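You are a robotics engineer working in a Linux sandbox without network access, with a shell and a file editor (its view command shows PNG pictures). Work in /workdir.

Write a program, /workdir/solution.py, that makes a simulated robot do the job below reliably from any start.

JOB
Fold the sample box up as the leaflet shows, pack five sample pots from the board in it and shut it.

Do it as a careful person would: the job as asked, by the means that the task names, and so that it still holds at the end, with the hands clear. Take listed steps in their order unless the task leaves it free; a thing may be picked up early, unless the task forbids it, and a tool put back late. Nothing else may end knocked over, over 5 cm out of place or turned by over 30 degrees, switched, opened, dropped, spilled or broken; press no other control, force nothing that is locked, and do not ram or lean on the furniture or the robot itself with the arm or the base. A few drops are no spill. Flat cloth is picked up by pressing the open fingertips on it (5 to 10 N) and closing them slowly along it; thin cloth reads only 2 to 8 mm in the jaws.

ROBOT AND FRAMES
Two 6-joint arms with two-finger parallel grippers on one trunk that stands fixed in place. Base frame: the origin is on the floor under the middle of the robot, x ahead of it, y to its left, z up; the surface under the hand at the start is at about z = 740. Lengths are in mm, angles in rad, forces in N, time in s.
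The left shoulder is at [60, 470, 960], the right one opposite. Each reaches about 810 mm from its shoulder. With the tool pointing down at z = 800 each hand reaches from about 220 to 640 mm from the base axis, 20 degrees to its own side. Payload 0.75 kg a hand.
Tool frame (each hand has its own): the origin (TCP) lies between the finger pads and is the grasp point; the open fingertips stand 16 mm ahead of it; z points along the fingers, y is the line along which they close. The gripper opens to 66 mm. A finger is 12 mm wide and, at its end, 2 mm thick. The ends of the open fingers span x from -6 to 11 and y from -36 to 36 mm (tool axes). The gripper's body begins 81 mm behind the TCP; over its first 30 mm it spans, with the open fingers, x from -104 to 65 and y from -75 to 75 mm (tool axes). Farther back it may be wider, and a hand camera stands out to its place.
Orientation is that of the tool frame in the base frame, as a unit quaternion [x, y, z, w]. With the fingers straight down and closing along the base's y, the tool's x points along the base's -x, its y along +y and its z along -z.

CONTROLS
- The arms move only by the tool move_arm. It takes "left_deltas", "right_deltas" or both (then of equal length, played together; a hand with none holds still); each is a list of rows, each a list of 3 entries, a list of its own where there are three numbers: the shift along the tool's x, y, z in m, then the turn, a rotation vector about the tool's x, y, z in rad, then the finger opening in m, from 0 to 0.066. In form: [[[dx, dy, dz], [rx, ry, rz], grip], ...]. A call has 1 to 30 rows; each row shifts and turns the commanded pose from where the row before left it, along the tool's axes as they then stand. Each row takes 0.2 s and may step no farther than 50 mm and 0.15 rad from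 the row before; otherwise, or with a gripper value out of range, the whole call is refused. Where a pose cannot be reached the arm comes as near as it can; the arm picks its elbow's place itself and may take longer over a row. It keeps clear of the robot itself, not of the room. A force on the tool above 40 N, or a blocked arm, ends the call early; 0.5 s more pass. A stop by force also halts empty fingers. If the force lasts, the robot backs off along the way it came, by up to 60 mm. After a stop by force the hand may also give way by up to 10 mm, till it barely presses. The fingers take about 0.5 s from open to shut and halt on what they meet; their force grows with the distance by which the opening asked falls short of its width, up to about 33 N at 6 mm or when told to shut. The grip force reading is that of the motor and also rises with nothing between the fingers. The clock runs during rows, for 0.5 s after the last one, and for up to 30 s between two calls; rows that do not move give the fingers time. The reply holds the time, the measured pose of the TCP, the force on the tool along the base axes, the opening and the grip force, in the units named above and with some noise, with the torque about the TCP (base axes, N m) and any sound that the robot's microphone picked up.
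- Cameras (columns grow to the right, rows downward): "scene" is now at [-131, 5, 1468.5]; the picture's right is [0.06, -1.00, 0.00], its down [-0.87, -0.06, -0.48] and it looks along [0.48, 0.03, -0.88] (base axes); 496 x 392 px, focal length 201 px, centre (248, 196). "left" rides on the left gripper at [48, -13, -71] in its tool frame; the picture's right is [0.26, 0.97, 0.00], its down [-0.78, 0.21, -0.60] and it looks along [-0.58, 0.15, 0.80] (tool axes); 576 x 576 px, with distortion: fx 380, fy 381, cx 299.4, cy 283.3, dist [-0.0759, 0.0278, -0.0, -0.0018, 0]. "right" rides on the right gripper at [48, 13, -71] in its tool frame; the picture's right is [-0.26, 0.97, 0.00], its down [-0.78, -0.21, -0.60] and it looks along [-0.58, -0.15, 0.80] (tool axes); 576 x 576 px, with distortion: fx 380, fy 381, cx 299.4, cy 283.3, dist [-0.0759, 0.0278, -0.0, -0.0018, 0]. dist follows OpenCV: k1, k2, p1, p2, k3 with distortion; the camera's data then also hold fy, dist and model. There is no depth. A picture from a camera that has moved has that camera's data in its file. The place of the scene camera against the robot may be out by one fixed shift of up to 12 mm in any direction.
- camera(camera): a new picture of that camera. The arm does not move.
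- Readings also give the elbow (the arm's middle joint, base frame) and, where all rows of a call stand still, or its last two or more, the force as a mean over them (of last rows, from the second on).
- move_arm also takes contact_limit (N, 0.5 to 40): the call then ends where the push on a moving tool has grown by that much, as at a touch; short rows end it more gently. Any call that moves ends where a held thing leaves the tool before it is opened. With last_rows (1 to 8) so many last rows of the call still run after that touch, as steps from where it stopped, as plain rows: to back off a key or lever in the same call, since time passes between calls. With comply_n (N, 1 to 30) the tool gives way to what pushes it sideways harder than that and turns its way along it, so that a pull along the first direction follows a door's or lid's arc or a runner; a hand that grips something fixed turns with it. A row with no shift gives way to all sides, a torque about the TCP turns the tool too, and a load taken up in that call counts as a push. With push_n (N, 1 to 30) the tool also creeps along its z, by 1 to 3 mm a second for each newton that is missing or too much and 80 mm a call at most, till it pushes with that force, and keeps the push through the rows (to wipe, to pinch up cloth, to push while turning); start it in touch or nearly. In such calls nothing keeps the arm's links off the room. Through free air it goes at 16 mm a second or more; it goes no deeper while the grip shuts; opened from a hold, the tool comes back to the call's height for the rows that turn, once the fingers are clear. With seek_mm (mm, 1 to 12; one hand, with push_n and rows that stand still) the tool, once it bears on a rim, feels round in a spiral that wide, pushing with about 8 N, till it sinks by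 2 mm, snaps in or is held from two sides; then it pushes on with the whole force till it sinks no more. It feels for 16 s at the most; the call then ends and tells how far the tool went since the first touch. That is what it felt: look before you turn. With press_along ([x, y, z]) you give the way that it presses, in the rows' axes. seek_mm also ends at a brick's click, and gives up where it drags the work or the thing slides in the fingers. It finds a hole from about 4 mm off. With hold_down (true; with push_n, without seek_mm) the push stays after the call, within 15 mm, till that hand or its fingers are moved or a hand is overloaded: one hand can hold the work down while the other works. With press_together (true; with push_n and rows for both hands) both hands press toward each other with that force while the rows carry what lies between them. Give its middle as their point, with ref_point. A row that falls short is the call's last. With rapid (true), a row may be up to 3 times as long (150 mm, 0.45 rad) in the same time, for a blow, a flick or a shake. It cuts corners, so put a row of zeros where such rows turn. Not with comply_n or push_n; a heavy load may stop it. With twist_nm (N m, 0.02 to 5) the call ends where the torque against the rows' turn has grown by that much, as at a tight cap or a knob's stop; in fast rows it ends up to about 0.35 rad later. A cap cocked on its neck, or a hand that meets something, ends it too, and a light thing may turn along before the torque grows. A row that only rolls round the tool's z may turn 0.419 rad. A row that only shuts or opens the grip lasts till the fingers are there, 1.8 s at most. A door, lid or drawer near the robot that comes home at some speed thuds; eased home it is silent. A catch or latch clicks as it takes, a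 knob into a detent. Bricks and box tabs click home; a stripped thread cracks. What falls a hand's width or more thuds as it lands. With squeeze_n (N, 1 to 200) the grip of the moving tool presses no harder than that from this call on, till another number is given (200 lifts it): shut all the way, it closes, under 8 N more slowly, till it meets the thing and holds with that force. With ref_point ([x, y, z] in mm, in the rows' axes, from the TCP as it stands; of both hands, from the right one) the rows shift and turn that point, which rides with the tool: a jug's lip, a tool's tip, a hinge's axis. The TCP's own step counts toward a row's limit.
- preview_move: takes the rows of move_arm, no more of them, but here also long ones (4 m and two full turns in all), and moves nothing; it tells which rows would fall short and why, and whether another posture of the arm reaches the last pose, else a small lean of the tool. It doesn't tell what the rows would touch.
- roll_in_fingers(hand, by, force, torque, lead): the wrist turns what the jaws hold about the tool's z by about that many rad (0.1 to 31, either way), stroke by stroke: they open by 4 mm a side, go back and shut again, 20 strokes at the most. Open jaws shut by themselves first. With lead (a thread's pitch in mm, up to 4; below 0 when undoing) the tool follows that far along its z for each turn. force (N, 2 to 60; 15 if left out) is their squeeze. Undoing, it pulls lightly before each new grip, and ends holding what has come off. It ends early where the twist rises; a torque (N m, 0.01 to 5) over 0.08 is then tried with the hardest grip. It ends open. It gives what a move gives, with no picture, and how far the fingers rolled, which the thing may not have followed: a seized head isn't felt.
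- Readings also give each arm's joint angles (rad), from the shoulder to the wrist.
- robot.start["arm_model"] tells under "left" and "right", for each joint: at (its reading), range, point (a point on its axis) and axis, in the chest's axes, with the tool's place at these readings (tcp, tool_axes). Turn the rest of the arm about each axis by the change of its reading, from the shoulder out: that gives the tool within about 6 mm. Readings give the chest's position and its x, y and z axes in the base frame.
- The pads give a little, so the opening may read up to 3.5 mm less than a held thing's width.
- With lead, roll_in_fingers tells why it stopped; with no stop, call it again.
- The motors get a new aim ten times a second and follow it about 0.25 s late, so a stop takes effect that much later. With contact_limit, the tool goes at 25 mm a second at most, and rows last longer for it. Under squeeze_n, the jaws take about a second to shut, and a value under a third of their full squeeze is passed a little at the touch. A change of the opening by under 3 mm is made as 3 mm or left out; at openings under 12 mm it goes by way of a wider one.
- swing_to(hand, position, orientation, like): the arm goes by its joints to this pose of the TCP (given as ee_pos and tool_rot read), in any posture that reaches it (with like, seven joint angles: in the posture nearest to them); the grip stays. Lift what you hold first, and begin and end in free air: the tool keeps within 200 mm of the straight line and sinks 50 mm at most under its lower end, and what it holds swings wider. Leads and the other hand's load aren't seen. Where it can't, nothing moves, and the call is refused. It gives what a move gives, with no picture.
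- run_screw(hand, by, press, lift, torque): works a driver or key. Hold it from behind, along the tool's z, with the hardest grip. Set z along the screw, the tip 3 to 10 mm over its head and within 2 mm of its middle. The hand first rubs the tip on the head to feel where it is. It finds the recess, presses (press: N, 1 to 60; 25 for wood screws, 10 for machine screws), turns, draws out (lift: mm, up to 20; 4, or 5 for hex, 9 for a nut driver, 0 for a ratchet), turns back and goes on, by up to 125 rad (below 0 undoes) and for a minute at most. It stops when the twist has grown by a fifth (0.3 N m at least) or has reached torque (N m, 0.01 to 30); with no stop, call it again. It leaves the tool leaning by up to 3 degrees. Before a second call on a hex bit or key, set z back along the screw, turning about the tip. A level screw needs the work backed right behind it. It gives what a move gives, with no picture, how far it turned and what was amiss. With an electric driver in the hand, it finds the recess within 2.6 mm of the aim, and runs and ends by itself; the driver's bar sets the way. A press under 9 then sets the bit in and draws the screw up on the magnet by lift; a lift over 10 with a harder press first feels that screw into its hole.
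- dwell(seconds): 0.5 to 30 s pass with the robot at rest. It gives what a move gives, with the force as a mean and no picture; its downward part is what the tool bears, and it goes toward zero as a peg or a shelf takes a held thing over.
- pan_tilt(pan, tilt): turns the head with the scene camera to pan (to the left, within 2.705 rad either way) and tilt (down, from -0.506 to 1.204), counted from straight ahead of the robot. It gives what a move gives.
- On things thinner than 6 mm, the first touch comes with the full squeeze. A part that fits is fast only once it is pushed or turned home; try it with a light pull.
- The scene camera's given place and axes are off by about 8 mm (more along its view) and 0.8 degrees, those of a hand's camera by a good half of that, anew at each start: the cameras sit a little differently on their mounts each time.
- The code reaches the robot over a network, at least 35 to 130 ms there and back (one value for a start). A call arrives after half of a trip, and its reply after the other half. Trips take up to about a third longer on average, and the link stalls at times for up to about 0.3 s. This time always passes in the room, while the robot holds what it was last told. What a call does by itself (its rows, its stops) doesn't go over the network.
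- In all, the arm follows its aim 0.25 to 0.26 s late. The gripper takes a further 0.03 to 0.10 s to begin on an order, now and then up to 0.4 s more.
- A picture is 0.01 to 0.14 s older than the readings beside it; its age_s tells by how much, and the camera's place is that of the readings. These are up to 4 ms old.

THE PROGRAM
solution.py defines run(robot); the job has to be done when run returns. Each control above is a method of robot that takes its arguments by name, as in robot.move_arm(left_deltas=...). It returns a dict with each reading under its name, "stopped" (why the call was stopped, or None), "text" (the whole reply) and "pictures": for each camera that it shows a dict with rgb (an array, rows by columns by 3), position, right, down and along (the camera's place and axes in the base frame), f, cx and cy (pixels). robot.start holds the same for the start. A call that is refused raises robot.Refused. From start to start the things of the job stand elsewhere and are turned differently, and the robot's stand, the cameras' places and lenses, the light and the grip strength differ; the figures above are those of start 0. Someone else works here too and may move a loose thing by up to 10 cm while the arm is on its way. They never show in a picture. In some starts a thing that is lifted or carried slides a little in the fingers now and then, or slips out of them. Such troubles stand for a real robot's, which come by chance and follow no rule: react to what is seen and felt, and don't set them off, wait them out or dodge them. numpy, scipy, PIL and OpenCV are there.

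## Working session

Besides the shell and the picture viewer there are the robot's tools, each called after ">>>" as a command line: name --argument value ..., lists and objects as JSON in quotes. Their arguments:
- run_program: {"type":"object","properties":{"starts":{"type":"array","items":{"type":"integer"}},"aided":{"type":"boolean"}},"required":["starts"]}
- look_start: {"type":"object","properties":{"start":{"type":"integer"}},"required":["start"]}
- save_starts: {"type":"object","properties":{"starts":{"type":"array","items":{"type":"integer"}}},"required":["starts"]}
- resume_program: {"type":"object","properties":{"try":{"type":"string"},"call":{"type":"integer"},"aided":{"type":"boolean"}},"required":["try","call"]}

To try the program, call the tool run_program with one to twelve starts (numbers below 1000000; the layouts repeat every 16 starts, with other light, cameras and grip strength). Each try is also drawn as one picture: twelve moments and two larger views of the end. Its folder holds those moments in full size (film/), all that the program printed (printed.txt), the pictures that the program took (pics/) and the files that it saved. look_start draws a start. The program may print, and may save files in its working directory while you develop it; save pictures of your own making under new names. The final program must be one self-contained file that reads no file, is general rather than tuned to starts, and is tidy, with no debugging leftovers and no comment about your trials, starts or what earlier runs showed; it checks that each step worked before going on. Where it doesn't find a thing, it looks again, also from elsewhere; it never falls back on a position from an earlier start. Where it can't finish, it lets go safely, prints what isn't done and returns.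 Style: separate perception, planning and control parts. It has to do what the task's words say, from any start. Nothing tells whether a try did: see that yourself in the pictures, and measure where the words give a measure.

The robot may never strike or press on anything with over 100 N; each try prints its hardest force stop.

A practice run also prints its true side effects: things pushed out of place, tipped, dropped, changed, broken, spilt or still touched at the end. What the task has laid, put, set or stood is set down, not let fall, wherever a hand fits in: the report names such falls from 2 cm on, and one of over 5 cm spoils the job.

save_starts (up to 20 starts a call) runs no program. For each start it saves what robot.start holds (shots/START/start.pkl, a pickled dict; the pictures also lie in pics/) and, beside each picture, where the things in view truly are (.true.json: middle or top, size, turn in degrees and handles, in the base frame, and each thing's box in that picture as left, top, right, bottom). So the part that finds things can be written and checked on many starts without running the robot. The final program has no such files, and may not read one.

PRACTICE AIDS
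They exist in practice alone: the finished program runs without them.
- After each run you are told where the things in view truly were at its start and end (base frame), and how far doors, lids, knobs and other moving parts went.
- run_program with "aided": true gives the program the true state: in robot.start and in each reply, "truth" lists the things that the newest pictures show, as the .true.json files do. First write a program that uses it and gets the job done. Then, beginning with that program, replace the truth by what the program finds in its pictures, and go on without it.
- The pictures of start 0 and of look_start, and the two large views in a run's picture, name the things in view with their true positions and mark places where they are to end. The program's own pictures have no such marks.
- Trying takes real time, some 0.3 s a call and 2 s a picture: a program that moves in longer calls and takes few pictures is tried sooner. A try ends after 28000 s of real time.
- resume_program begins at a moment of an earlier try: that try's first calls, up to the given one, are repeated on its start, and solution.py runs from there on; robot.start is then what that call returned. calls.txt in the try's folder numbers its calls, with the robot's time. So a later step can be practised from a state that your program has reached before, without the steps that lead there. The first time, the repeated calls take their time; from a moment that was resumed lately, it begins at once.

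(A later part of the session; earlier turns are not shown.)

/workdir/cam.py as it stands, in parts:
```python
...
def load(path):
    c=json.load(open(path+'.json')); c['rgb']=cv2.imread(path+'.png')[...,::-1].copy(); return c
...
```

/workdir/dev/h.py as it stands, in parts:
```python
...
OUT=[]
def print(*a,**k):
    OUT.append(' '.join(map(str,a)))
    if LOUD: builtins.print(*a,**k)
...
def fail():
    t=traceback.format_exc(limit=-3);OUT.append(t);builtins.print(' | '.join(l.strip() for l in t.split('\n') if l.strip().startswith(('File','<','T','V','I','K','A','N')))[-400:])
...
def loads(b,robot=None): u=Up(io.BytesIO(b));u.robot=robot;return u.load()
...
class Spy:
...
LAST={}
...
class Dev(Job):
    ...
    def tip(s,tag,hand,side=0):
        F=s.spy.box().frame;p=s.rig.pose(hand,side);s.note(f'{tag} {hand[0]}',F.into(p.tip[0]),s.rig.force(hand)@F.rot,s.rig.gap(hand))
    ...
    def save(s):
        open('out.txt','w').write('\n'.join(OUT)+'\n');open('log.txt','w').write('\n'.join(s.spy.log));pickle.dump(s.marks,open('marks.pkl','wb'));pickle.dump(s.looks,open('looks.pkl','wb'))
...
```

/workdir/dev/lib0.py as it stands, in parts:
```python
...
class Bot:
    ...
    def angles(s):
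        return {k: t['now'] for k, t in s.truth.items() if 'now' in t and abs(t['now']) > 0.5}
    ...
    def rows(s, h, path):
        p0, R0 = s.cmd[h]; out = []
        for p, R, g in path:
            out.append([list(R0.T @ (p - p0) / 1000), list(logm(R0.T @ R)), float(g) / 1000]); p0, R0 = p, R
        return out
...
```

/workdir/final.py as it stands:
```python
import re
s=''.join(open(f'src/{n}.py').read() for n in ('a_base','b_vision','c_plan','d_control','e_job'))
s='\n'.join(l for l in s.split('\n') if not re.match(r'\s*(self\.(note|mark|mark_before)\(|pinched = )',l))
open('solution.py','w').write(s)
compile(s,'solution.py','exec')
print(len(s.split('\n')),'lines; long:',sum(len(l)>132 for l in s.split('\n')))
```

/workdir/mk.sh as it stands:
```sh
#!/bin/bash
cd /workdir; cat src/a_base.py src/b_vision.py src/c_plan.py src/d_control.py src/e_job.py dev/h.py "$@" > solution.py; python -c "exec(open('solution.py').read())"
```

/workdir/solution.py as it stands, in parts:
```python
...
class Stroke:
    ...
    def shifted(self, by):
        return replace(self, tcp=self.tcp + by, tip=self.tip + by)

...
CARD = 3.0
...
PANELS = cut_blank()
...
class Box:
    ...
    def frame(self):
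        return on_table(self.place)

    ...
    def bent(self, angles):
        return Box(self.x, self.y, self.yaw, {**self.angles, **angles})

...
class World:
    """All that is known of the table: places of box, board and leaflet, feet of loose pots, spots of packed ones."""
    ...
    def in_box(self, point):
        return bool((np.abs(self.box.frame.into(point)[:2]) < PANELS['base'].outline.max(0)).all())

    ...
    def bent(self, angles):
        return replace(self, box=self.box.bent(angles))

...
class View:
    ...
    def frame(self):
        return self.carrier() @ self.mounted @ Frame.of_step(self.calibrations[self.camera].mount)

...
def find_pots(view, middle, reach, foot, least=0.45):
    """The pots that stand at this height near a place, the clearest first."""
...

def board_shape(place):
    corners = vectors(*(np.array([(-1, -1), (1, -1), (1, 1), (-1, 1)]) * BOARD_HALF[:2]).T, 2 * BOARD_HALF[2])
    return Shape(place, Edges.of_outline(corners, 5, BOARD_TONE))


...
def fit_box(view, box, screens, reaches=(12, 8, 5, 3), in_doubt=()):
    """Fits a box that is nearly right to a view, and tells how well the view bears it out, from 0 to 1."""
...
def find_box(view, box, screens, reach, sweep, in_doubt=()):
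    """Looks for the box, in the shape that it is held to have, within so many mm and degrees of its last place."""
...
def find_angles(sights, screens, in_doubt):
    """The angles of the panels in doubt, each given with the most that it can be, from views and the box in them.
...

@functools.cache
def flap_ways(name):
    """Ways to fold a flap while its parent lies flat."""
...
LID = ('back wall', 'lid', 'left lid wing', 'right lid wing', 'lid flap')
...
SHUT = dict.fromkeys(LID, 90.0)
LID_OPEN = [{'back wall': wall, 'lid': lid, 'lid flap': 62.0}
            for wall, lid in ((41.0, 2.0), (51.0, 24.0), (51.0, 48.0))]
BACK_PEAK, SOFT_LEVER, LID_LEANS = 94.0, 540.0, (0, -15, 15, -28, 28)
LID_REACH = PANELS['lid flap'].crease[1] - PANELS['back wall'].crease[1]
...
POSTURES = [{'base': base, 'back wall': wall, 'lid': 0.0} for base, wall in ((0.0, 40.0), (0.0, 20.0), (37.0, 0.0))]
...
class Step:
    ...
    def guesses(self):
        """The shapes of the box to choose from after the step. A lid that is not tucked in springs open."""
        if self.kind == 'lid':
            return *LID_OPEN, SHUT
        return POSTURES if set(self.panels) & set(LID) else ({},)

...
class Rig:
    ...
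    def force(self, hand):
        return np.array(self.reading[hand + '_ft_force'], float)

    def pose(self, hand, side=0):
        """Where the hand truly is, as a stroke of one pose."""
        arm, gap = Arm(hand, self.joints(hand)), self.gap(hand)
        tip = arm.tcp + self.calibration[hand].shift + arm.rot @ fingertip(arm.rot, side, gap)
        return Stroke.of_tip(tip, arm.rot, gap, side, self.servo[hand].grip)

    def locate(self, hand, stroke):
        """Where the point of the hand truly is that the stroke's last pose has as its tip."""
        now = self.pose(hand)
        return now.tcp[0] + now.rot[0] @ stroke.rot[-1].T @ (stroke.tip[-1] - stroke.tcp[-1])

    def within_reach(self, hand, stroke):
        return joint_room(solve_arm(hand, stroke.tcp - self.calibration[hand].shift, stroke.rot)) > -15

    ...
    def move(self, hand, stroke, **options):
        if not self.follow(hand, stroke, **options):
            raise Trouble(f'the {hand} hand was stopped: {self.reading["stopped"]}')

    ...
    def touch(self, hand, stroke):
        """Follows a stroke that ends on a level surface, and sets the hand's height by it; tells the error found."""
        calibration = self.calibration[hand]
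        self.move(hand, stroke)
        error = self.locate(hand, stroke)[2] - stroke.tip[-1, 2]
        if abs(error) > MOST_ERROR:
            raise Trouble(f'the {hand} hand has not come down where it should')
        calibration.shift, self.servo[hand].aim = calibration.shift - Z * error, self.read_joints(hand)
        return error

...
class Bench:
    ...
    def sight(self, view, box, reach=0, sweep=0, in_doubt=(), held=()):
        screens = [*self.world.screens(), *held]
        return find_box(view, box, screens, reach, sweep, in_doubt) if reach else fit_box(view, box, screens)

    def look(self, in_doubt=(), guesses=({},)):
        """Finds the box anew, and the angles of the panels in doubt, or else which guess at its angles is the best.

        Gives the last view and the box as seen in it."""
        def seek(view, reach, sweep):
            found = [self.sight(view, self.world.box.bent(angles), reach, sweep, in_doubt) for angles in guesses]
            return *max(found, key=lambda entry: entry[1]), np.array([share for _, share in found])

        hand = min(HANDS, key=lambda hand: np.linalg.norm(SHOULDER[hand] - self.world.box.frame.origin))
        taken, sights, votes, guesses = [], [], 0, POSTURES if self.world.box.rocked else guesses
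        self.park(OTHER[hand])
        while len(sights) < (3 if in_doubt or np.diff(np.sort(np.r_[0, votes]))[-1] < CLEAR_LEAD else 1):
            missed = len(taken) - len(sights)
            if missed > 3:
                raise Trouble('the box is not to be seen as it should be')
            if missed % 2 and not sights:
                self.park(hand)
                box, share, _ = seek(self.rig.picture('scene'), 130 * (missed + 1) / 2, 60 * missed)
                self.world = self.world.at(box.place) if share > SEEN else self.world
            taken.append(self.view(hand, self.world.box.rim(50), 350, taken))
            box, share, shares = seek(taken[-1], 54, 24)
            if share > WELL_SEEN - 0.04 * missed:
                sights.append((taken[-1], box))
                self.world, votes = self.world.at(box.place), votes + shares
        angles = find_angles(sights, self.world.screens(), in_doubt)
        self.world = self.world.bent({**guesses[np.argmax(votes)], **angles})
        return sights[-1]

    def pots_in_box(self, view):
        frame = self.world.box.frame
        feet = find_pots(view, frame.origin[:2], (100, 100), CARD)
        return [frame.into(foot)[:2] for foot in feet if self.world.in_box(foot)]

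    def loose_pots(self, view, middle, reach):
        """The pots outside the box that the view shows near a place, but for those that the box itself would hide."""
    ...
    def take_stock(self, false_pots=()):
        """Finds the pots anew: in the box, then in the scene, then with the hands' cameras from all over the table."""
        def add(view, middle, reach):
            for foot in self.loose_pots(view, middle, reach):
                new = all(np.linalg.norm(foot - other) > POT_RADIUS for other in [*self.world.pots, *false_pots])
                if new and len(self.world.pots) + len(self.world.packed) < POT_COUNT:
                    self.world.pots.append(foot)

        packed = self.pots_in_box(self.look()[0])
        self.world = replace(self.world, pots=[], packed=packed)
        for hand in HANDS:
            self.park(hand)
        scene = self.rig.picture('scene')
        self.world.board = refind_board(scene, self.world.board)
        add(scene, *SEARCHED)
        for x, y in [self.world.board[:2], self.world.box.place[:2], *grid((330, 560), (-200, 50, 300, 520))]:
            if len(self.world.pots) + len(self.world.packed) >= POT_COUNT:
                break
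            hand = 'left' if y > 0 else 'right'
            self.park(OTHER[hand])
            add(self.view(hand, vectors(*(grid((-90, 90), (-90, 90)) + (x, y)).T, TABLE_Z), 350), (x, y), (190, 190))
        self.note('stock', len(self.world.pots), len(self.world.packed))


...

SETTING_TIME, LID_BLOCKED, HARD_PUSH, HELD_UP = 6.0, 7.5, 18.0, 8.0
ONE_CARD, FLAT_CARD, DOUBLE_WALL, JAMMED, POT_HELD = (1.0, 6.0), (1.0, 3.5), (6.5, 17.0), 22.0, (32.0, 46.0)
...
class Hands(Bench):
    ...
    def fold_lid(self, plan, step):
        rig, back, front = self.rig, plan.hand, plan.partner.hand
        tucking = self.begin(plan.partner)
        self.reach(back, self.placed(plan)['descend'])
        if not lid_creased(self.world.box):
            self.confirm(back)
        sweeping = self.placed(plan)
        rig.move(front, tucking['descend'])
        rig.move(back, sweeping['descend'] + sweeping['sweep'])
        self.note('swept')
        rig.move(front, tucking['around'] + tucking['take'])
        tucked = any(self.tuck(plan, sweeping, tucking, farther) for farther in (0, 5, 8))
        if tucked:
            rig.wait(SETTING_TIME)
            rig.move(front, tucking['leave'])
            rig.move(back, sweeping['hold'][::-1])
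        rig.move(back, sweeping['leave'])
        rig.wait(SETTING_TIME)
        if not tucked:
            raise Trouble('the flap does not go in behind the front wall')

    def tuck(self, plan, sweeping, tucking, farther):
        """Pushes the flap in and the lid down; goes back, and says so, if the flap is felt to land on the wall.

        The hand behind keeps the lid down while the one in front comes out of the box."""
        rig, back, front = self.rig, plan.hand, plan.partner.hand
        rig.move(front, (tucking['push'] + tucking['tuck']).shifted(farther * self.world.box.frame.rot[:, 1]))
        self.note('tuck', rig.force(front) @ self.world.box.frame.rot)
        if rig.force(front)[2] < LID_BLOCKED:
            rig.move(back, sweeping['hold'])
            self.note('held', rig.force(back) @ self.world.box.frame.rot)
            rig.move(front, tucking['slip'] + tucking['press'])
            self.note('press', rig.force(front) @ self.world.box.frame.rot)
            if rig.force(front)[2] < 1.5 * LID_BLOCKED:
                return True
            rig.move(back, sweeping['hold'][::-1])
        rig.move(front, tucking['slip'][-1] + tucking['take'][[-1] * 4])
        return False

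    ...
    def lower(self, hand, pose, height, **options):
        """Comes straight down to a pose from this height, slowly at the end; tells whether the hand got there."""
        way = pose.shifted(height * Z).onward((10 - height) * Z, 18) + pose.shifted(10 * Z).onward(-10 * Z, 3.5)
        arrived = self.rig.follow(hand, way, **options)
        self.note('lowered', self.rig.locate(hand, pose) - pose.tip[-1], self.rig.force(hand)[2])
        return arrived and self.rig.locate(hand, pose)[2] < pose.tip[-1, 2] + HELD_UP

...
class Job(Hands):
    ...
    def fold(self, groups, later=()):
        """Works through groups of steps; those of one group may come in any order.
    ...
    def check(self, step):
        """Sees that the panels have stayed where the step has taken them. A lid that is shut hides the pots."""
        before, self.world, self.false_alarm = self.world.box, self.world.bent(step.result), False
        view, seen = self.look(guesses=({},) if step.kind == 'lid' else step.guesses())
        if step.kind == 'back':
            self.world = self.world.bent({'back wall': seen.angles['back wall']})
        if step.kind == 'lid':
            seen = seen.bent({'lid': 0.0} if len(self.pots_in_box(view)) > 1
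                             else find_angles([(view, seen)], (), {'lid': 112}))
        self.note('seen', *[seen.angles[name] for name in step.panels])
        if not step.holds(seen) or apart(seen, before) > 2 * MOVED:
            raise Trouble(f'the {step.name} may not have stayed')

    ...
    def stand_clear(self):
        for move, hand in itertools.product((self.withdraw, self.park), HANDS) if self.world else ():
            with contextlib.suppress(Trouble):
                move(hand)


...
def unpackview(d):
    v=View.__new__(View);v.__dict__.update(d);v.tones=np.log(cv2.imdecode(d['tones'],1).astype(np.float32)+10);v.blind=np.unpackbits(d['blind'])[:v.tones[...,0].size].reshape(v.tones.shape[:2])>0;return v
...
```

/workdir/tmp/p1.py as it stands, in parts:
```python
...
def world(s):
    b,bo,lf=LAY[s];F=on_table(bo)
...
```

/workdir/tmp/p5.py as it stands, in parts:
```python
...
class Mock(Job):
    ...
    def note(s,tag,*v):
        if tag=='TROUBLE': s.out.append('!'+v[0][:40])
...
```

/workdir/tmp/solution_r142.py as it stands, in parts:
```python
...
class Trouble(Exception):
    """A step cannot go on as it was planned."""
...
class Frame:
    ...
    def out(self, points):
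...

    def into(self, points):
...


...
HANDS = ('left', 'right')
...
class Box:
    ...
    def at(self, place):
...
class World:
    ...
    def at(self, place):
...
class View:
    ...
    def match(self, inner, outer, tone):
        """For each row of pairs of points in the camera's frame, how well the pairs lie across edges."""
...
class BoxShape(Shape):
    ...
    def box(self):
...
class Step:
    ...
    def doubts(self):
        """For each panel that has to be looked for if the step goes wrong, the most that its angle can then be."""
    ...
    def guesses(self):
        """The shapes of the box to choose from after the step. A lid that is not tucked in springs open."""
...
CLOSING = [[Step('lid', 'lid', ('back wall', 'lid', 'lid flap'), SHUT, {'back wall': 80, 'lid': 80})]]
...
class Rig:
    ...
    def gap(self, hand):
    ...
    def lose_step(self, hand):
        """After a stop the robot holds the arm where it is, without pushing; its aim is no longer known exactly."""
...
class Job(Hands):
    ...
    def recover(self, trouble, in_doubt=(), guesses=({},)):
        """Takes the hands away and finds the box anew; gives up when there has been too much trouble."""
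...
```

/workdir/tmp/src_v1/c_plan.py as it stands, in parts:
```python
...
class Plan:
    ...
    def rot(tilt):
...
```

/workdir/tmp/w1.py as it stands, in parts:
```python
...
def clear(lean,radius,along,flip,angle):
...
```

```bash
cd /workdir && cat > dev/r1.py <<'E'
MOST_TROUBLES=2
def adopt(robot,folder,stage):
    j=Dev.__new__(Dev);j.spy=Spy(robot);j.marks={};j.looks=[];j.stage=stage;j.extra={}
    st,T=loads(pickle.load(open(f'/workdir/runs/{folder}/marks.pkl','rb'))[stage][2],j.spy);j.__dict__.update(st);j.spy.truth={**T,**j.spy.truth}
    j.rig.reading=robot.start;j.troubles=0
    for h in HANDS: j.rig.lose_step(h);j.rig.servo[h].grip=j.rig.gap(h)
    return j
def run(robot):
    j=adopt(robot,'143_start215','before lid');t=time.time();LAST.clear()
    try:
        for c in ('scene','left','right'): j.spy.camera(camera=c)
        j.note('state');F=j.spy.box().frame
        for k in ('lid','lid flap','left lid wing','right lid wing','back wall'):
            if k in j.spy.truth: print(k,F.into(j.spy.truth[k]['centre']),j.spy.truth[k].get('now'))
        for h in HANDS:
            for side in (-1,1): j.tip('tip',h,side)
        j.world=j.world.at(j.spy.box().place);step=CLOSING[0][0]
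        j.recover(Trouble('x'),step.doubts(),step.guesses())
    except Exception: fail()
    finally:
        builtins.print('\n'.join(l[:150] for l in OUT)[-4500:],f'{time.time()-t:.0f}s');j.save()
E
./mk.sh dev/r1.py
```

```text
(no output)
```

>>> resume_program --try "142_start215" --call 684 --aided true

```text
start 215: the program ran to its end; ended at 1666 s after 24 calls; force stops 0; side effects: none; picture: runs/144_start215/film.png
truly, at the start (base frame, mm): sample box middle [404.0, 277.0, 741.0], turned -96.0 degrees; sample pot middle [378.0, 3.0, 761.0], turned -148.0 degrees; sample box inside top [405.0, 277.0, 743.0], turned -96.0 degrees; sample pot middle [453.0, -127.0, 761.0], turned -97.0 degrees; sample pot middle [453.0, -37.0, 761.0], turned -114.0 degrees; sample pot middle [528.0, -77.0, 761.0], turned -80.0 degrees; sample pot middle [378.0, -87.0, 761.0], turned -131.0 degrees; board middle [434.0, -72.0, 744.0], turned -118.0 degrees; sample box front wall middle [305.0, 288.0, 741.0], turned to -0.0 degrees (shut 90.0, open 0.0); sample box right side middle [389.0, 151.0, 741.0], turned to 0.0 degrees (shut 90.0, open 0.0); sample box right front ear middle [290.0, 163.0, 741.0], turned to -0.0 degrees (shut 90.0, open 0.0); sample box wall top middle [278.0, 291.0, 741.0], turned to -0.0 degrees (shut 90.0, open 0.0); sample box inner wall middle [250.0, 294.0, 741.0], turned to -0.0 degrees (shut 90.0, open 0.0); sample box back wall middle [502.0, 266.0, 741.0], turned to -0.0 degrees (shut 90.0, open 0.0); sample box right back ear middle [487.0, 141.0, 741.0], turned to 0.0 degrees (shut 90.0, open 0.0); sample box left side middle [418.0, 402.0, 741.0], turned to 0.0 degrees (shut 90.0, open 0.0)
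truly, at the end (base frame, mm): sample box middle [326.0, 164.0, 741.0], turned 0.0 degrees; sample pot middle [375.0, 190.0, 755.0], turned 63.0 degrees; sample box inside top [326.0, 166.0, 743.0], turned 0.0 degrees; sample pot middle [271.0, 191.0, 755.0], turned 35.0 degrees; sample pot middle [323.0, 166.0, 755.0], turned -64.0 degrees; sample pot middle [376.0, 137.0, 755.0], turned -22.0 degrees; sample pot middle [271.0, 137.0, 755.0], turned -163.0 degrees; sample box lid flap middle [326.0, 238.0, 923.0], turned to 67.3 degrees (shut 90.0, open 0.0); work light switch middle [300.0, -673.0, 1104.0], turned to -10.0 degrees (shut -10.0, open 10.0); sample box left lid wing middle [232.0, 245.0, 850.0], turned to 100.3 degrees (shut 90.0, open 0.0); sample box lid middle [326.0, 264.0, 848.0], turned to 44.3 degrees (shut 90.0, open 0.0); sample box wall top middle [327.0, 93.0, 791.0], turned to 83.3 degrees (shut 90.0, open 0.0); sample box left side middle [225.0, 164.0, 766.0], turned to 89.5 degrees (shut 90.0, open 0.0); sample box inner wall middle [327.0, 97.0, 767.0], turned to 95.8 degrees (shut 90.0, open 0.0); sample box front wall middle [327.0, 90.0, 766.0], turned to 89.4 degrees (shut 90.0, open 0.0); sample box right lid wing middle [420.0, 245.0, 850.0], turned to 100.2 degrees (shut 90.0, open 0.0)
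truly, parts that move: sample box front wall turns from 90 (shut) to 0 (open) degrees: -0 at the start, -0.2 to 90.8 on the way, 89.4 at the end; sample box right side turns from 90 (shut) to 0 (open) degrees: 0 at the start, 0 to 142.7 on the way, 89.8 at the end; sample box right front ear turns from 90 (shut) to 0 (open) degrees: -0 at the start, -13.9 to 140 on the way, 90 at the end; sample box wall top turns from 90 (shut) to 0 (open) degrees: -0 at the start, -0 to 99.8 on the way, 83.3 at the end; sample box inner wall turns from 90 (shut) to 0 (open) degrees: -0 at the start, -0.5 to 108.9 on the way, 95.8 at the end; sample box back wall turns from 90 (shut) to 0 (open) degrees: -0 at the start, -0.8 to 90.5 on the way, 50.6 at the end; sample box right back ear turns from 90 (shut) to 0 (open) degrees: 0 at the start, -14.1 to 143.9 on the way, 86.9 at the end; sample box left side turns from 90 (shut) to 0 (open) degrees: 0 at the start, 0 to 144.1 on the way, 89.5 at the end
   state | 326,164,0 RS:90 RFE:90 RBE:89 FW:89 WT:83 IW:96 BW:86 LID:78 RLW:100 LF:81 LS:90 LFE:90 LBE:89 LLW:100
lid [ 0. 12. 70.] 77.5
lid flap [  1. -63.  72.] 81.3
left lid wing [-93.   3.  54.] 100.3
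right lid wing [94.  4. 54.] 100.2
back wall [ 0. 76. 26.] 85.8
   tip l [-12.1  31.6  74.3] [0.2 0.8 0.9] 58.7 | 326,164,0 
   tip l [-12.5  77.4  37.6] [0.2 0.8 0.9] 58.7 | 326,164,0 
   tip r [ -2.1 -30.7  84.9] [4.4 6.5 3.5] 34.5 | 326,164,0 
   tip r [ -2.2 -61.7  69.7] [4.4 6.5 3.5] 34.5 | 326,164,0 
   TROUBLE x | 326,164,0 
   fit 12 l 54 0.41 [ 0.6 32.2 -3.4] WT:+8 BW:-18 LID:-42
   fit 12 l 54 0.45 [-2.4 26.7  0.8] IW:-6 LID:-19
   fit 12 l 54 0.48 [-1.3  1.  -1.5] LID:+8
   fit 12 l 54 0.46 [ 2.  26.5 -6.2] WT:+7 BW:+41 LID:+39 RLW:-10 LF:+23 LBE:-7 LLW:-10
   fit 15 s 130.0 0.47 [39.4 55.8 -5.5] WT:+7 LID:-42 LBE:-7
   fit 15 s 130.0 0.49 [42.9 58.6 -4.5] WT:+7 LID:-23 LF:-9 LBE:-8
   fit 15 s 130.0 0.83 [-2.9  5.7  1.1] WT:+7 LBE:-7
   fit 15 s 130.0 0.57 [ 20.6  34.5 -26.4] WT:+7 BW:+41 LID:+48 RLW:-10 LF:+23 LLW:-10
   fit 18 l 54 0.48 [-1.   1.4  0.7] IW:-8 BW:-8 LID:-42
   fit 18 l 54 0.54 [-1.1  1.3  0.8] IW:-8 LID:-20
   fit 18 l 54 0.57 [-1.4  1.4  0.8] IW:-8
   fit 18 l 54 0.61 [ 5.5 -0.6  1. ] RS:+6 WT:+8 BW:+38 LID:+48 RLW:-10 LF:+23 LS:-8 LLW:-10
   fit 21 l 54 0.35 [-27.2 -17.2   0.6] BW:-11 LID:-42
   fit 21 l 54 0.24 [ -0.8 -13.9   0.7] LID:-19
   fit 21 l 54 0.80 [-1.6  5.9  0.4] WT:+7 LF:-11
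   fit 21 l 54 0.52 [-15.4 -17.3   0.6] BW:+40 LID:+44 RLW:-10 LF:+23 LLW:-10
   fit 24 l 54 0.53 [-0.   1.2  0.8] IW:-8 BW:-8 LID:-42
   fit 24 l 54 0.49 [0.7 1.7 0.8] WT:+7 LID:-21 LFE:+7
   fit 24 l 54 0.65 [-0.2  0.5  0.7] WT:+6
   fit 24 l 54 0.65 [-1.4  0.5  0.8] WT:+7 BW:+41 LID:+39 RLW:-10 LF:+29 LLW:-10
   found 51.0 48.0 62.0 | 326,164,0 RBE:87 BW:51 LID:44 LF:67 75s
```

```bash
cd /workdir; pgrep -af python | head; diff -rq src tmp/src_r142; ls runs | tail -3; grep -h -A3 "swept" runs/1[23]*/out.txt | grep "tuck\|swept" | cut -c1-110 | tail -70
```

```text
143_start215
143_start225
144_start215
   swept | 327,142,-12 RBE:90 BW:90 LID:61 LBE:90
   tuck [3.9 7.4 0.6] | 329,133,-16 BW:88 LID:79 LF:121
   swept | 331,140,-14 RBE:90 BW:90 LID:61 LBE:91
   tuck [ 2.9  7.8 -0.3] | 331,139,-13 BW:88 LID:82 LF:102
   swept | 341,138,8 RBE:90 BW:90 LID:57
   tuck [ 5.3  7.5 -0.3] | 342,142,8 BW:87 LID:84 LF:92
   swept | 306,156,1 RBE:90 BW:90 LID:62 LBE:90
   tuck [4.5 5.  0.7] | 307,156,1 BW:88 LID:82 LF:104
   swept | 371,127,0 BW:91 LID:56 LBE:91
   tuck [ 6.3  7.8 -0.8] | 372,130,1 BW:87 LID:84 LF:92
   swept | 310,158,3 RBE:90 BW:90 LID:58 LBE:90
   tuck [ 4.5  6.8 -1.2] | 312,160,4 BW:88 LID:83 LF:94
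   swept | 342,144,-3 RBE:90 BW:90 LID:60 LBE:90
   tuck [ 4.5  7.2 -1. ] | 342,144,-2 BW:88 LID:81 LF:104
   swept | 337,144,-1 BW:90 LID:59 LBE:90
   tuck [ 5.7  6.1 -0.7] | 338,144,-1 BW:88 LID:82 LF:100
   swept | 322,105,-1 RBE:90 BW:90 LID:61 LBE:90
   tuck [2.5 1.5 1.3] | 323,106,0 BW:86 LID:82 LF:92
   swept | 383,114,-2 RBE:90 BW:90 LID:55 LBE:90
   tuck [5.8 7.5 0.7] | 386,119,-1 BW:86 LID:83 LF:92
   swept | 405,106,0 RBE:90 BW:90 LID:55
   tuck [ 6.   6.5 -1.7] | 407,109,1 BW:87 LID:84 LF:92
   swept | 335,150,-35 RBE:90 BW:90 LID:59 LBE:90
   tuck [ 0.4  6.1 -0.8] | 335,151,-35 BW:88 LID:82 LF:102
   swept | 371,77,1 RBE:90 BW:90 LID:58
   tuck [1.8 0.1 4. ] | 373,80,2 BW:86 LID:83 LF:92
   swept | 334,149,-2 RBE:90 WT:83 BW:90 LID:59 LBE:90
   tuck [ 4.2  6.  -0.5] | 335,150,-1 BW:88 LID:83 LF:94
   swept | 326,139,-4 RBE:90 BW:90 LID:59 LBE:90
   tuck [2.7 3.5 0.5] | 328,140,-3 BW:87 LID:83 LF:96
   swept | 373,75,-1 RBE:90 BW:90 LID:57
   tuck [2.  0.1 2.8] | 373,77,-1 BW:87 LID:82 LF:93
   swept | 329,56,-2 RBE:90 WT:83 BW:90 LID:57 LBE:90
   tuck [-0.   0.6  3.2] | 330,58,-1 BW:86 LID:83 LF:92
   swept | 326,136,1 RBE:90 BW:90 LID:59 LBE:90
   tuck [3.5 4.4 0.1] | 328,137,2 BW:87 LID:82 LF:98
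   swept | 323,150,1 RBE:90 BW:90 LID:57 LBE:90
   tuck [ 4.7  7.3 -0.7] | 325,155,1 IW:93 BW:86 LID:82 LF:92
   swept | 323,160,-19 RBE:90 BW:90 LID:62 LBE:90
   tuck [2.  8.8 0.5] | 323,159,-19 BW:89 LID:80 LF:106
   swept | 322,97,-1 RBE:91 WT:83 BW:90 LID:61 LBE:90
   tuck [1.6 1.3 2.6] | 323,98,0 BW:87 LID:81 LF:101
   swept | 343,138,0 RBE:90 WT:84 BW:90 LID:58
   tuck [ 5.1  5.2 -0.3] | 345,140,0 BW:88 LID:83 LF:94
   swept | 399,105,1 RBE:90 BW:90 LID:54 LBE:90
   tuck [5.4 5.3 5.3] | 403,110,3 BW:86 LID:77 LF:91
   swept | 419,88,-2 RBE:90 BW:90 LID:55
   tuck [ 1.8 -1.9 12.1] | 426,97,0 WT:82 BW:86 LID:79 LF:75
   tuck [ 6.6  6.6 -0.2] | 426,95,1 LID:82 LF:99
   swept | 309,142,-4 RBE:93 BW:91 LID:59
   tuck [ 4.6  5.7 -1.7] | 311,144,-3 RBE:89 BW:87 LID:84 LF:95 LBE:89
   swept | 416,97,-2 RBE:90 BW:90 LID:55
   tuck [6.7 6.9 0.5] | 419,101,-1 BW:87 LID:84 LF:92
   swept | 425,64,-1 RBE:90 IW:96 BW:90 LID:55 LBE:90
   tuck [3.2 2.3 3.5] | 428,68,1 BW:86 LID:82 LF:92
   swept | 340,96,0 RBE:90 BW:91 LID:58
   tuck [3.1 2.  3. ] | 342,100,1 BW:87 LID:83 LF:93
   swept | 341,127,-3 RBE:90 BW:90 LID:60 LBE:90
   tuck [ 4.   5.5 -0.4] | 342,127,-2 BW:88 LID:82 LF:104
   swept | 331,160,-15 BW:91 LID:60 LBE:93
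   tuck [2.3 8.3 1. ] | 331,160,-15 LID:79 LF:112 LBE:90
   swept | 323,151,0 RBE:90 BW:90 LID:59 LBE:90
   tuck [4.1 5.  0.3] | 325,150,1 BW:88 LID:82 LF:100
   swept | 319,143,4 RBE:90 BW:91 LID:57 LBE:91
   tuck [3.  4.5 7.5] | 320,151,4 BW:86 LID:78 LF:90
   tuck [ 5.3  7.4 -0.5] | 320,152,5 BW:88 LID:82 LF:95
   swept | 361,116,3 BW:90 LID:57 LBE:90
   tuck [4.4 5.1 0.1] | 363,118,3 BW:86 LID:83 LF:92
   swept | 352,157,-31 BW:90 LID:60 LBE:91
   tuck [ 0.2  8.7 -0.1] | 351,157,-31 BW:88 LID:81 LF:101
```

```bash
cd /workdir && awk '/^def fit_box/,/^def find_angles/' src/b_vision.py; awk '/^class Sighting/,/^def adjust/' src/b_vision.py | head -90; grep -n "def in_box" -A6 src/*.py; grep -n "def screens" -A6 src/*.py
```

```text
def fit_box(view, box, screens, reaches=(12, 8, 5, 3), in_doubt=()):
    """Fits a box that is nearly right to a view, and tells how well the view bears it out, from 0 to 1."""
    shape = BoxShape(box, in_doubt)
    sighting = Sighting(view, shape, screens)
    doubts = [6, 6, 2] + [4 * (angle > 10) for angle in box.angles.values()]
    adjust([sighting], [(shape.values, shape.values.copy(), doubts), (view.nudge, 0, POSE_DOUBT)], reaches)
    agreement = sighting.agreement()
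    weights = 1 + sighting.edges.tone.any(-1)
    return shape.box, (weights * agreement).sum() / (weights.sum() + 20)


def find_box(view, box, screens, reach, sweep, in_doubt=()):
    """Looks for the box, in the shape that it is held to have, within so many mm and degrees of its last place."""
    shape = BoxShape(box, in_doubt)
    step = np.linalg.norm(view.frame().origin - box.frame.origin) / 60
    yaw_step = step / 2.5
    places = grid(around(box.x, reach, step), around(box.y, reach, step), around(box.yaw, sweep, yaw_step))
    search(view, shape, places, step, yaw_step)
    return fit_box(view, shape.box, screens, (6, 4, 3), in_doubt)


def find_angles(sights, screens, in_doubt):
class Sighting:
    """One thing in one view: where its edges should show, and where edges do show nearby."""

    def __init__(self, view, shape, screens=()):
        self.view, self.shape, self.screens = view, shape, screens

    def visible(self):
        edges = self.shape.edges(self.view)
        points, frame = edges.placed(self.shape.frames(self.view)).points, self.view.frame()
        local = frame.into(points)
        seen = local[:, 2] > 20
        if not isinstance(self.shape, Fingers):
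            seen &= ~self.view.blind[self.view.index(self.view.project(local))]
        for solid in self.screens:
            seen &= ~solid.hides(frame.origin, points)
        return edges[seen]

    def pixels(self, offset=0.0):
        points = self.edges.placed(self.shape.frames(self.view)).points
        return self.view.project(self.view.frame().into(points + offset))

    def measure(self, reach):
        self.edges = self.visible()
        placed, pixels = self.edges.placed(self.shape.frames(self.view)), self.pixels()
        self.normals = unit(self.pixels(placed.along) - pixels)[:, ::-1] * (1, -1)
        self.normals *= np.sign(((self.pixels(placed.outward) - pixels) * self.normals).sum(-1) + 1e-9)[:, None]
        self.found, self.weights = pixels, np.zeros(len(pixels))
        if not len(pixels):
            return
        steps = np.arange(-reach - 1.5, reach + 1.6, 0.5)
        line = (pixels[:, None] + steps[:, None] * self.normals[:, None]).astype(np.float32)
        tones = cv2.remap(self.view.tones, line, None, cv2.INTER_LINEAR, borderMode=cv2.BORDER_REPLICATE)
        strength, steps = edge_strength(tones[:, :-4] - tones[:, 4:], self.edges.tone[:, None]), steps[2:-2]
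        best = np.argmax((strength * np.exp(-0.5 * (steps / reach) ** 2))[:, 1:-1], axis=1) + 1
        before, peak, after = (strength[np.arange(len(best)), best + k] for k in (-1, 0, 1))
        between = np.clip((before - after) / np.minimum(before + after - 2 * peak, -1e-6) / 2, -1, 1)
        self.found = pixels + (steps[best] + between / 2)[:, None] * self.normals
        self.weights = np.clip(2 * peak / CLEAR_EDGE - 0.3, 0, 1)

    def misses(self):
        return ((self.found - self.pixels()) * self.normals).sum(-1)

    def agreement(self):
        """For each visible point of an edge, how far the picture bears it out."""
        self.measure(4)
        return self.weights * (np.abs(self.misses()) < 2.2)


def adjust(sightings, unknowns, reaches):
src/a_base.py:505:    def in_box(self, point):
src/a_base.py-506-        return bool((np.abs(self.box.frame.into(point)[:2]) < PANELS['base'].outline.max(0)).all())
src/a_base.py-507-
src/a_base.py-508-    def may_stand(self, x, y):
src/a_base.py-509-        """Whether a pot outside the box can be here."""
src/a_base.py-510-        point, solids = self.foot(x, y) + POT_HEIGHT * Z, [PLINTH, *leaflet_solids(self.leaflet)]
src/a_base.py-511-        return not self.in_box(point) and all(solid.distance(point) > 0 for solid in solids)
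src/a_base.py:491:    def screens(self):
src/a_base.py-492-        """The things that may hide a part of the box."""
src/a_base.py-493-        return self.things() + self.contents()
src/a_base.py-494-
src/a_base.py-495-    def contents(self):
src/a_base.py-496-        return [pot_solid(self.box.frame.out([x, y, CARD])) for x, y in self.packed]
src/a_base.py-497-
```

```bash
cd /workdir && cat > tmp/tk.py <<'E'
import glob,re,numpy as np
for d in sorted(glob.glob('runs/1[2-4]*')):
    try: out=open(d+'/out.txt').read().split('\n');log=open(d+'/log.txt').read().split('\n')
    except OSError: continue
    tk=[l for l in out if l.startswith('   tuck')]
    m=[l for l in out if l.startswith('== before lid call')]
    if not tk or not m: continue
    n=int(m[0].split()[4]);rows=[]
    for l in log:
        g=re.match(r'(\d+) move_arm (\w) \[(.*?)\] F\[(.*?)\] g([\d.]+) (\d+)',l)
        if g and int(g[1])>n: rows.append((int(g[1]),g[2],np.array(g[3].split(),float),g[4],int(g[6])))
    for a,b in zip(rows,rows[1:]):
        if a[1]==b[1] and b[4]==14 and a[4]>=25 and a[0]+1==b[0]:
            print(d[5:],f'{a[2][2]-b[2][2]:.1f}',tk[0][7:].split('|')[0],tk[0].split('BW')[-1][-16:]);break
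E
python tmp/tk.py | sort -k2 -n | head -50
```

```text
131_start157 5.6  [ 5.3  7.5 -0.3]  :87 LID:84 LF:92
137_start199 6.3  [3.  4.5 7.5]  :86 LID:78 LF:90
136_start192 13.6  [ 1.8 -1.9 12.1]  :86 LID:79 LF:75
131_start149 17.1  [2.  0.2 9. ]  :78 LF:81 LBE:89
143_start225 22.1  [ 2.6  1.4 11.4]  :86 LID:78 LF:81
136_start190 23.7  [5.4 5.3 5.3]  :86 LID:77 LF:91
131_start144 27.3  [2.9 5.4 2.7]  :87 LID:86 LF:52
135_start156 31.2  [2.5 1.5 1.3]  :86 LID:82 LF:92
136_start177 31.5  [-0.   0.6  3.2]  :86 LID:83 LF:92
131_start151 31.6  [ 5.6  8.2 -0.4]  :86 LID:82 LF:92
136_start183 31.6  [ 4.7  7.3 -0.7]  :86 LID:82 LF:92
122_start100 31.7  [ 2.7  6.5 -1.7]  66 LID:19 LBE:88
137_start197 31.7  [2.3 8.3 1. ]  79 LF:112 LBE:90
131_start146 32.0  [3.6 4.9 1.8]  :87 LID:83 LF:92
136_start188 32.2  [1.6 1.3 2.6]  87 LID:81 LF:101
135_start171 32.4  [1.8 0.1 4. ]  :86 LID:83 LF:92
143_start215 32.5  [3.9 9.  0.3]  :86 LID:82 LF:92
137_start193 32.6  [3.2 2.3 3.5]  :86 LID:82 LF:92
137_start201 33.0  [ 0.2  8.7 -0.1]  88 LID:81 LF:101
136_start184 33.1  [2.  8.8 0.5]  89 LID:80 LF:106
135_start173 33.2  [ 4.2  6.  -0.5]  :88 LID:83 LF:94
137_start200 33.4  [4.4 5.1 0.1]  :86 LID:83 LF:92
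135_start160 33.5  [ 0.4  6.1 -0.8]  88 LID:82 LF:102
135_start147 33.6  [4.5 5.  0.7]  88 LID:82 LF:104
136_start148 33.6  [2.7 3.5 0.5]  :87 LID:83 LF:96
137_start198 33.6  [4.1 5.  0.3]  88 LID:82 LF:100
135_start158 33.7  [5.8 7.5 0.7]  :86 LID:83 LF:92
135_start153 33.8  [ 4.5  7.2 -1. ]  88 LID:81 LF:104
137_start194 33.8  [3.1 2.  3. ]  :87 LID:83 LF:93
131_start155 34.2  [ 2.9  7.8 -0.3]  88 LID:82 LF:102
137_start185 34.3  [ 4.6  5.7 -1.7]  :84 LF:95 LBE:89
136_start171 34.4  [2.  0.1 2.8]  :87 LID:82 LF:93
136_start178 34.9  [3.5 4.4 0.1]  :87 LID:82 LF:98
136_start189 34.9  [ 5.1  5.2 -0.3]  :88 LID:83 LF:94
131_start145 35.3  [2.6 7.  0. ]  89 LID:82 LF:100
135_start150 35.3  [ 4.5  6.8 -1.2]  :88 LID:83 LF:94
135_start154 35.4  [ 5.7  6.1 -0.7]  88 LID:82 LF:100
131_start152 35.5  [ 3.   6.4 -1.2]  :87 LID:84 LF:92
135_start159 36.0  [ 6.   6.5 -1.7]  :87 LID:84 LF:92
137_start191 36.0  [6.7 6.9 0.5]  :87 LID:84 LF:92
135_start149 36.9  [ 6.3  7.8 -0.8]  :87 LID:84 LF:92
137_start196 37.4  [ 4.   5.5 -0.4]  88 LID:82 LF:104
131_start153 47.9  [3.9 7.4 0.6]  88 LID:79 LF:121
```

```bash
cd /workdir && cat > tmp/lv.py <<'E'
exec(open('solution.py').read().split('MOST_TROUBLES=12')[0])
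import builtins
P=builtins.print
def pots(view,box):
    w=World(box,np.array([0,-900.,0]),None,[])
    return sum(w.in_box(f) for f in find_pots(view,box.frame.origin[:2],(100,100),CARD))
for d in sorted(glob.glob('runs/13[3-9]*')+glob.glob('runs/14[3-4]*')):
    try: L=pickle.load(open(d+'/looks.pkl','rb'))
    except OSError: continue
    res=[]
    for b in L[-6:]:
        e=loads(b);t=e['truth']
        if t is None or t.angles['lid']<20: continue
        v=unpackview(e['views'][0])
        res.append(f"{v.camera[0]}{e['reach']:.0f}:L{t.angles['lid']:.0f}:{pots(v,t)}")
    if res: P(d[5:],*res,flush=True)
E
timeout 200 python tmp/lv.py
```

```text
135_start147 l54:L92:0
135_start149 l54:L93:0
135_start150 l54:L92:0
135_start153 l54:L91:0
135_start154 l54:L90:0
135_start156 l54:L93:0
135_start158 l54:L92:0
135_start159 l54:L93:0
135_start160 l54:L93:0
135_start171 l54:L93:0
135_start173 l54:L93:0
136_start148 l54:L91:0
136_start171 l54:L93:0
136_start177 l54:L93:0
136_start178 l54:L92:0
136_start183 l54:L94:0
136_start184 l54:L92:0
136_start185 l0:L34:0 l54:L34:0 l54:L34:0 l54:L34:0 l54:L34:0 l54:L34:0
136_start188 l54:L92:0
136_start189 l54:L92:0
136_start190 l54:L92:0
136_start192 l54:L93:0
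137_start185 l54:L91:0
137_start191 l54:L92:0
137_start193 l54:L93:0
137_start194 l54:L93:0
137_start195 l54:L21:0 l0:L21:0 l54:L21:0 l0:L21:0 l54:L21:0 l0:L21:0
137_start196 l54:L92:0
137_start197 l54:L90:0
137_start198 l54:L92:0
137_start199 l54:L91:0
137_start200 l54:L92:0
137_start201 l54:L92:0
143_start215 l54:L93:0
143_start225 l54:L91:0 l54:L91:0 r0:L91:0 l54:L93:0
144_start215 l54:L44:3 s130:L44:5 l54:L44:5 l54:L44:0 l54:L44:5
```

```bash
cd /workdir && cat > tmp/e.py <<'E'
import sys; sys.path.insert(0,'tmp'); from ed import *
sub('B','''def board_shape(place):''','''def find_packed(view, box):
    """Where on the base of the box the view shows pots."""
    spots = [box.frame.into(foot)[:2] for foot in find_pots(view, box.frame.origin[:2], (100, 100), CARD)]
    return [spot for spot in spots if (np.abs(spot) < PANELS['base'].outline.max(0)).all()]


def board_shape(place):''')
sub('J','''    def pots_in_box(self, view):
        frame = self.world.box.frame
        feet = find_pots(view, frame.origin[:2], (100, 100), CARD)
        return [frame.into(foot)[:2] for foot in feet if self.world.in_box(foot)]

''','')
sub('J','''        packed = self.pots_in_box(self.look()[0])
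''','''        packed = find_packed(*self.look())
''')
sub('J','''        screens = [*self.world.screens(), *held]
        return find_box(view, box, screens, reach, sweep, in_doubt) if reach else fit_box(view, box, screens)
''','''        """The box as the view shows it, and how well it does. A lid that is shut would hide the pots."""
        screens = [*self.world.screens(), *held]
        box, share = find_box(view, box, screens, reach, sweep, in_doubt) if reach else fit_box(view, box, screens)
        return box, 0.0 if lid_shut(box) and len(find_packed(view, box)) > 1 else share
''')
sub('J','''[], [], 0, POSTURES if self.world.box.rocked else guesses''','''[], [], 0, loose_shapes(self.world.box) or guesses''')
sub('J','''        """Sees that the panels have stayed where the step has taken them. A lid that is shut hides the pots."""''','''        """Sees that the panels have stayed where the step has taken them."""''')
sub('J','''self.look(guesses=({},) if step.kind == 'lid' else step.guesses())''','''self.look(guesses=step.guesses())''')
sub('J','''            seen = seen.bent({'lid': 0.0} if len(self.pots_in_box(view)) > 1
                             else find_angles([(view, seen)], (), {'lid': 112}))
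''','''            shut = lid_shut(self.world.box)
            seen = seen.bent(find_angles([(view, seen)], (), {'lid': 112})) if shut else self.world.box
''')
sub('C','''@functools.cache
def lid_ways(creased):''','''def lid_shut(box):
    return box.angles['back wall'] + box.angles['lid'] > 150


def loose_shapes(box):
    """The shapes among which the box may change by itself: it may tip off its lid, and a bent lid may spring open."""
    if box.rocked:
        return POSTURES
    return LID_SHAPES if box.angles['lid'] > 20 and box.angles['lid flap'] > 50 else []


@functools.cache
def lid_ways(creased):''')
sub('C','''LID_OPEN = [{'back wall': wall, 'lid': lid, 'lid flap': 62.0}
            for wall, lid in ((41.0, 2.0), (51.0, 24.0), (51.0, 48.0))]
''','''LID_SHAPES = [{'back wall': wall, 'lid': lid, 'lid flap': 64.0}
              for wall, lid in ((41.0, 2.0), (51.0, 24.0), (51.0, 47.0))] + [SHUT]
''')
sub('C','''        """The shapes of the box to choose from after the step. A lid that is not tucked in springs open."""
        if self.kind == 'lid':
            return *LID_OPEN, SHUT
''','''        """The shapes of the box to choose from after the step."""
        if self.kind == 'lid':
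            return LID_SHAPES
''')
sub('J','''SETTING_TIME, LID_BLOCKED, HARD_PUSH, HELD_UP = 6.0, 7.5, 18.0, 8.0''','''SETTING_TIME, LID_BLOCKED, HARD_PUSH, HELD_UP, LID_HELD_UP = 6.0, 7.5, 18.0, 8.0, 7.0''')
sub('J','''        rig.move(front, (tucking['push'] + tucking['tuck']).shifted(farther * self.world.box.frame.rot[:, 1]))
        self.note('tuck', rig.force(front) @ self.world.box.frame.rot)
        if rig.force(front)[2] < LID_BLOCKED:
''','''        inward = (tucking['push'] + tucking['tuck']).shifted(farther * self.world.box.frame.rot[:, 1])
        rig.move(front, inward)
        self.note('tuck', rig.force(front) @ self.world.box.frame.rot, rig.height_over(front, inward))
        if rig.force(front)[2] < LID_BLOCKED and rig.height_over(front, inward) < LID_HELD_UP:
''')
sub('J','''for farther in (0, 5, 8))''','''for farther in (0, 5, 8, 11))''')
sub('J','''        return arrived and self.rig.locate(hand, pose)[2] < pose.tip[-1, 2] + HELD_UP''','''        return arrived and self.rig.height_over(hand, pose) < HELD_UP''')
sub('D','''    def within_reach(self, hand, stroke):''','''    def height_over(self, hand, stroke):
        """How far the hand truly is above the stroke's last pose."""
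        return self.locate(hand, stroke)[2] - stroke.tip[-1, 2]

    def within_reach(self, hand, stroke):''')
sub('D','''        error = self.locate(hand, stroke)[2] - stroke.tip[-1, 2]
''','''        error = self.height_over(hand, stroke)
''')
E
python -c "exec(open('tmp/e.py').read())" && grep -n "LID_OPEN\|pots_in_box" src/*.py dev/h.py; cat > dev/r1.py <<'E'
MOST_TROUBLES=4
def adopt(robot,folder,stage):
    j=Dev.__new__(Dev);j.spy=Spy(robot);j.marks={};j.looks=[];j.stage=stage;j.extra={}
    st,T=loads(pickle.load(open(f'/workdir/runs/{folder}/marks.pkl','rb'))[stage][2],j.spy);j.__dict__.update(st);j.spy.truth={**T,**j.spy.truth}
    j.rig.reading=robot.start;j.troubles=0
    for h in HANDS: j.rig.lose_step(h);j.rig.servo[h].grip=j.rig.gap(h)
    return j
def run(robot):
    j=adopt(robot,'143_start215','before lid');t=time.time();LAST.clear()
    try:
        j.spy.camera(camera='scene');j.note('state')
        j.world=j.world.at(j.spy.box().place);step=CLOSING[0][0]
        j.recover(Trouble('x'),step.doubts(),step.guesses())
        j.fold(CLOSING);j.stand_clear()
    except Exception: fail()
    finally:
        builtins.print('\n'.join(l[:110] for l in OUT)[-5000:],f'{time.time()-t:.0f}s');j.save()
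E
python final.py && python tmp/unused.py | head -3 && awk 'length>120' solution.py | wc -l && ./mk.sh dev/r1.py
```

```text
2925 lines; long: 0
once: ['fold_lid', 'fold_ear', 'fold_wall', 'fold_back', 'fold_flap', '__matmul__', 'fold_rock', 'fold_front']
frames {'view'}
edges {'view'}
0
```

```bash
cd /workdir && grep -n "^LID\b\|^LID =\|, LID,\|^FRONT\|^SIDES" src/a_base.py; cat > tmp/e.py <<'E'
import sys; sys.path.insert(0,'tmp'); from ed import *
sub('C','''    return LID_SHAPES if box.angles['lid'] > 20 and box.angles['lid flap'] > 50 else []''','''    return LID_SHAPES if all(box.angles[name] > 20 for name in LID) else []''')
sub('C','''LID_SHAPES = [{'back wall': wall, 'lid': lid, 'lid flap': 64.0}''','''LID_SHAPES = [{**dict.fromkeys(LID, 100.0), 'back wall': wall, 'lid': lid, 'lid flap': 64.0}''')
E
python -c "exec(open('tmp/e.py').read())"; ./mk.sh dev/r1.py; python -c "
exec(open('solution.py').read().split('# ---- development')[0]); print(LID, LID_SHAPES)"
```

```text
('back wall', 'lid', 'left lid wing', 'right lid wing', 'lid flap') [{'back wall': 41.0, 'lid': 2.0, 'left lid wing': 100.0, 'right lid wing': 100.0, 'lid flap': 64.0}, {'back wall': 51.0, 'lid': 24.0, 'left lid wing': 100.0, 'right lid wing': 100.0, 'lid flap': 64.0}, {'back wall': 51.0, 'lid': 47.0, 'left lid wing': 100.0, 'right lid wing': 100.0, 'lid flap': 64.0}, {'back wall': 90.0, 'lid': 90.0, 'left lid wing': 90.0, 'right lid wing': 90.0, 'lid flap': 90.0}]
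```

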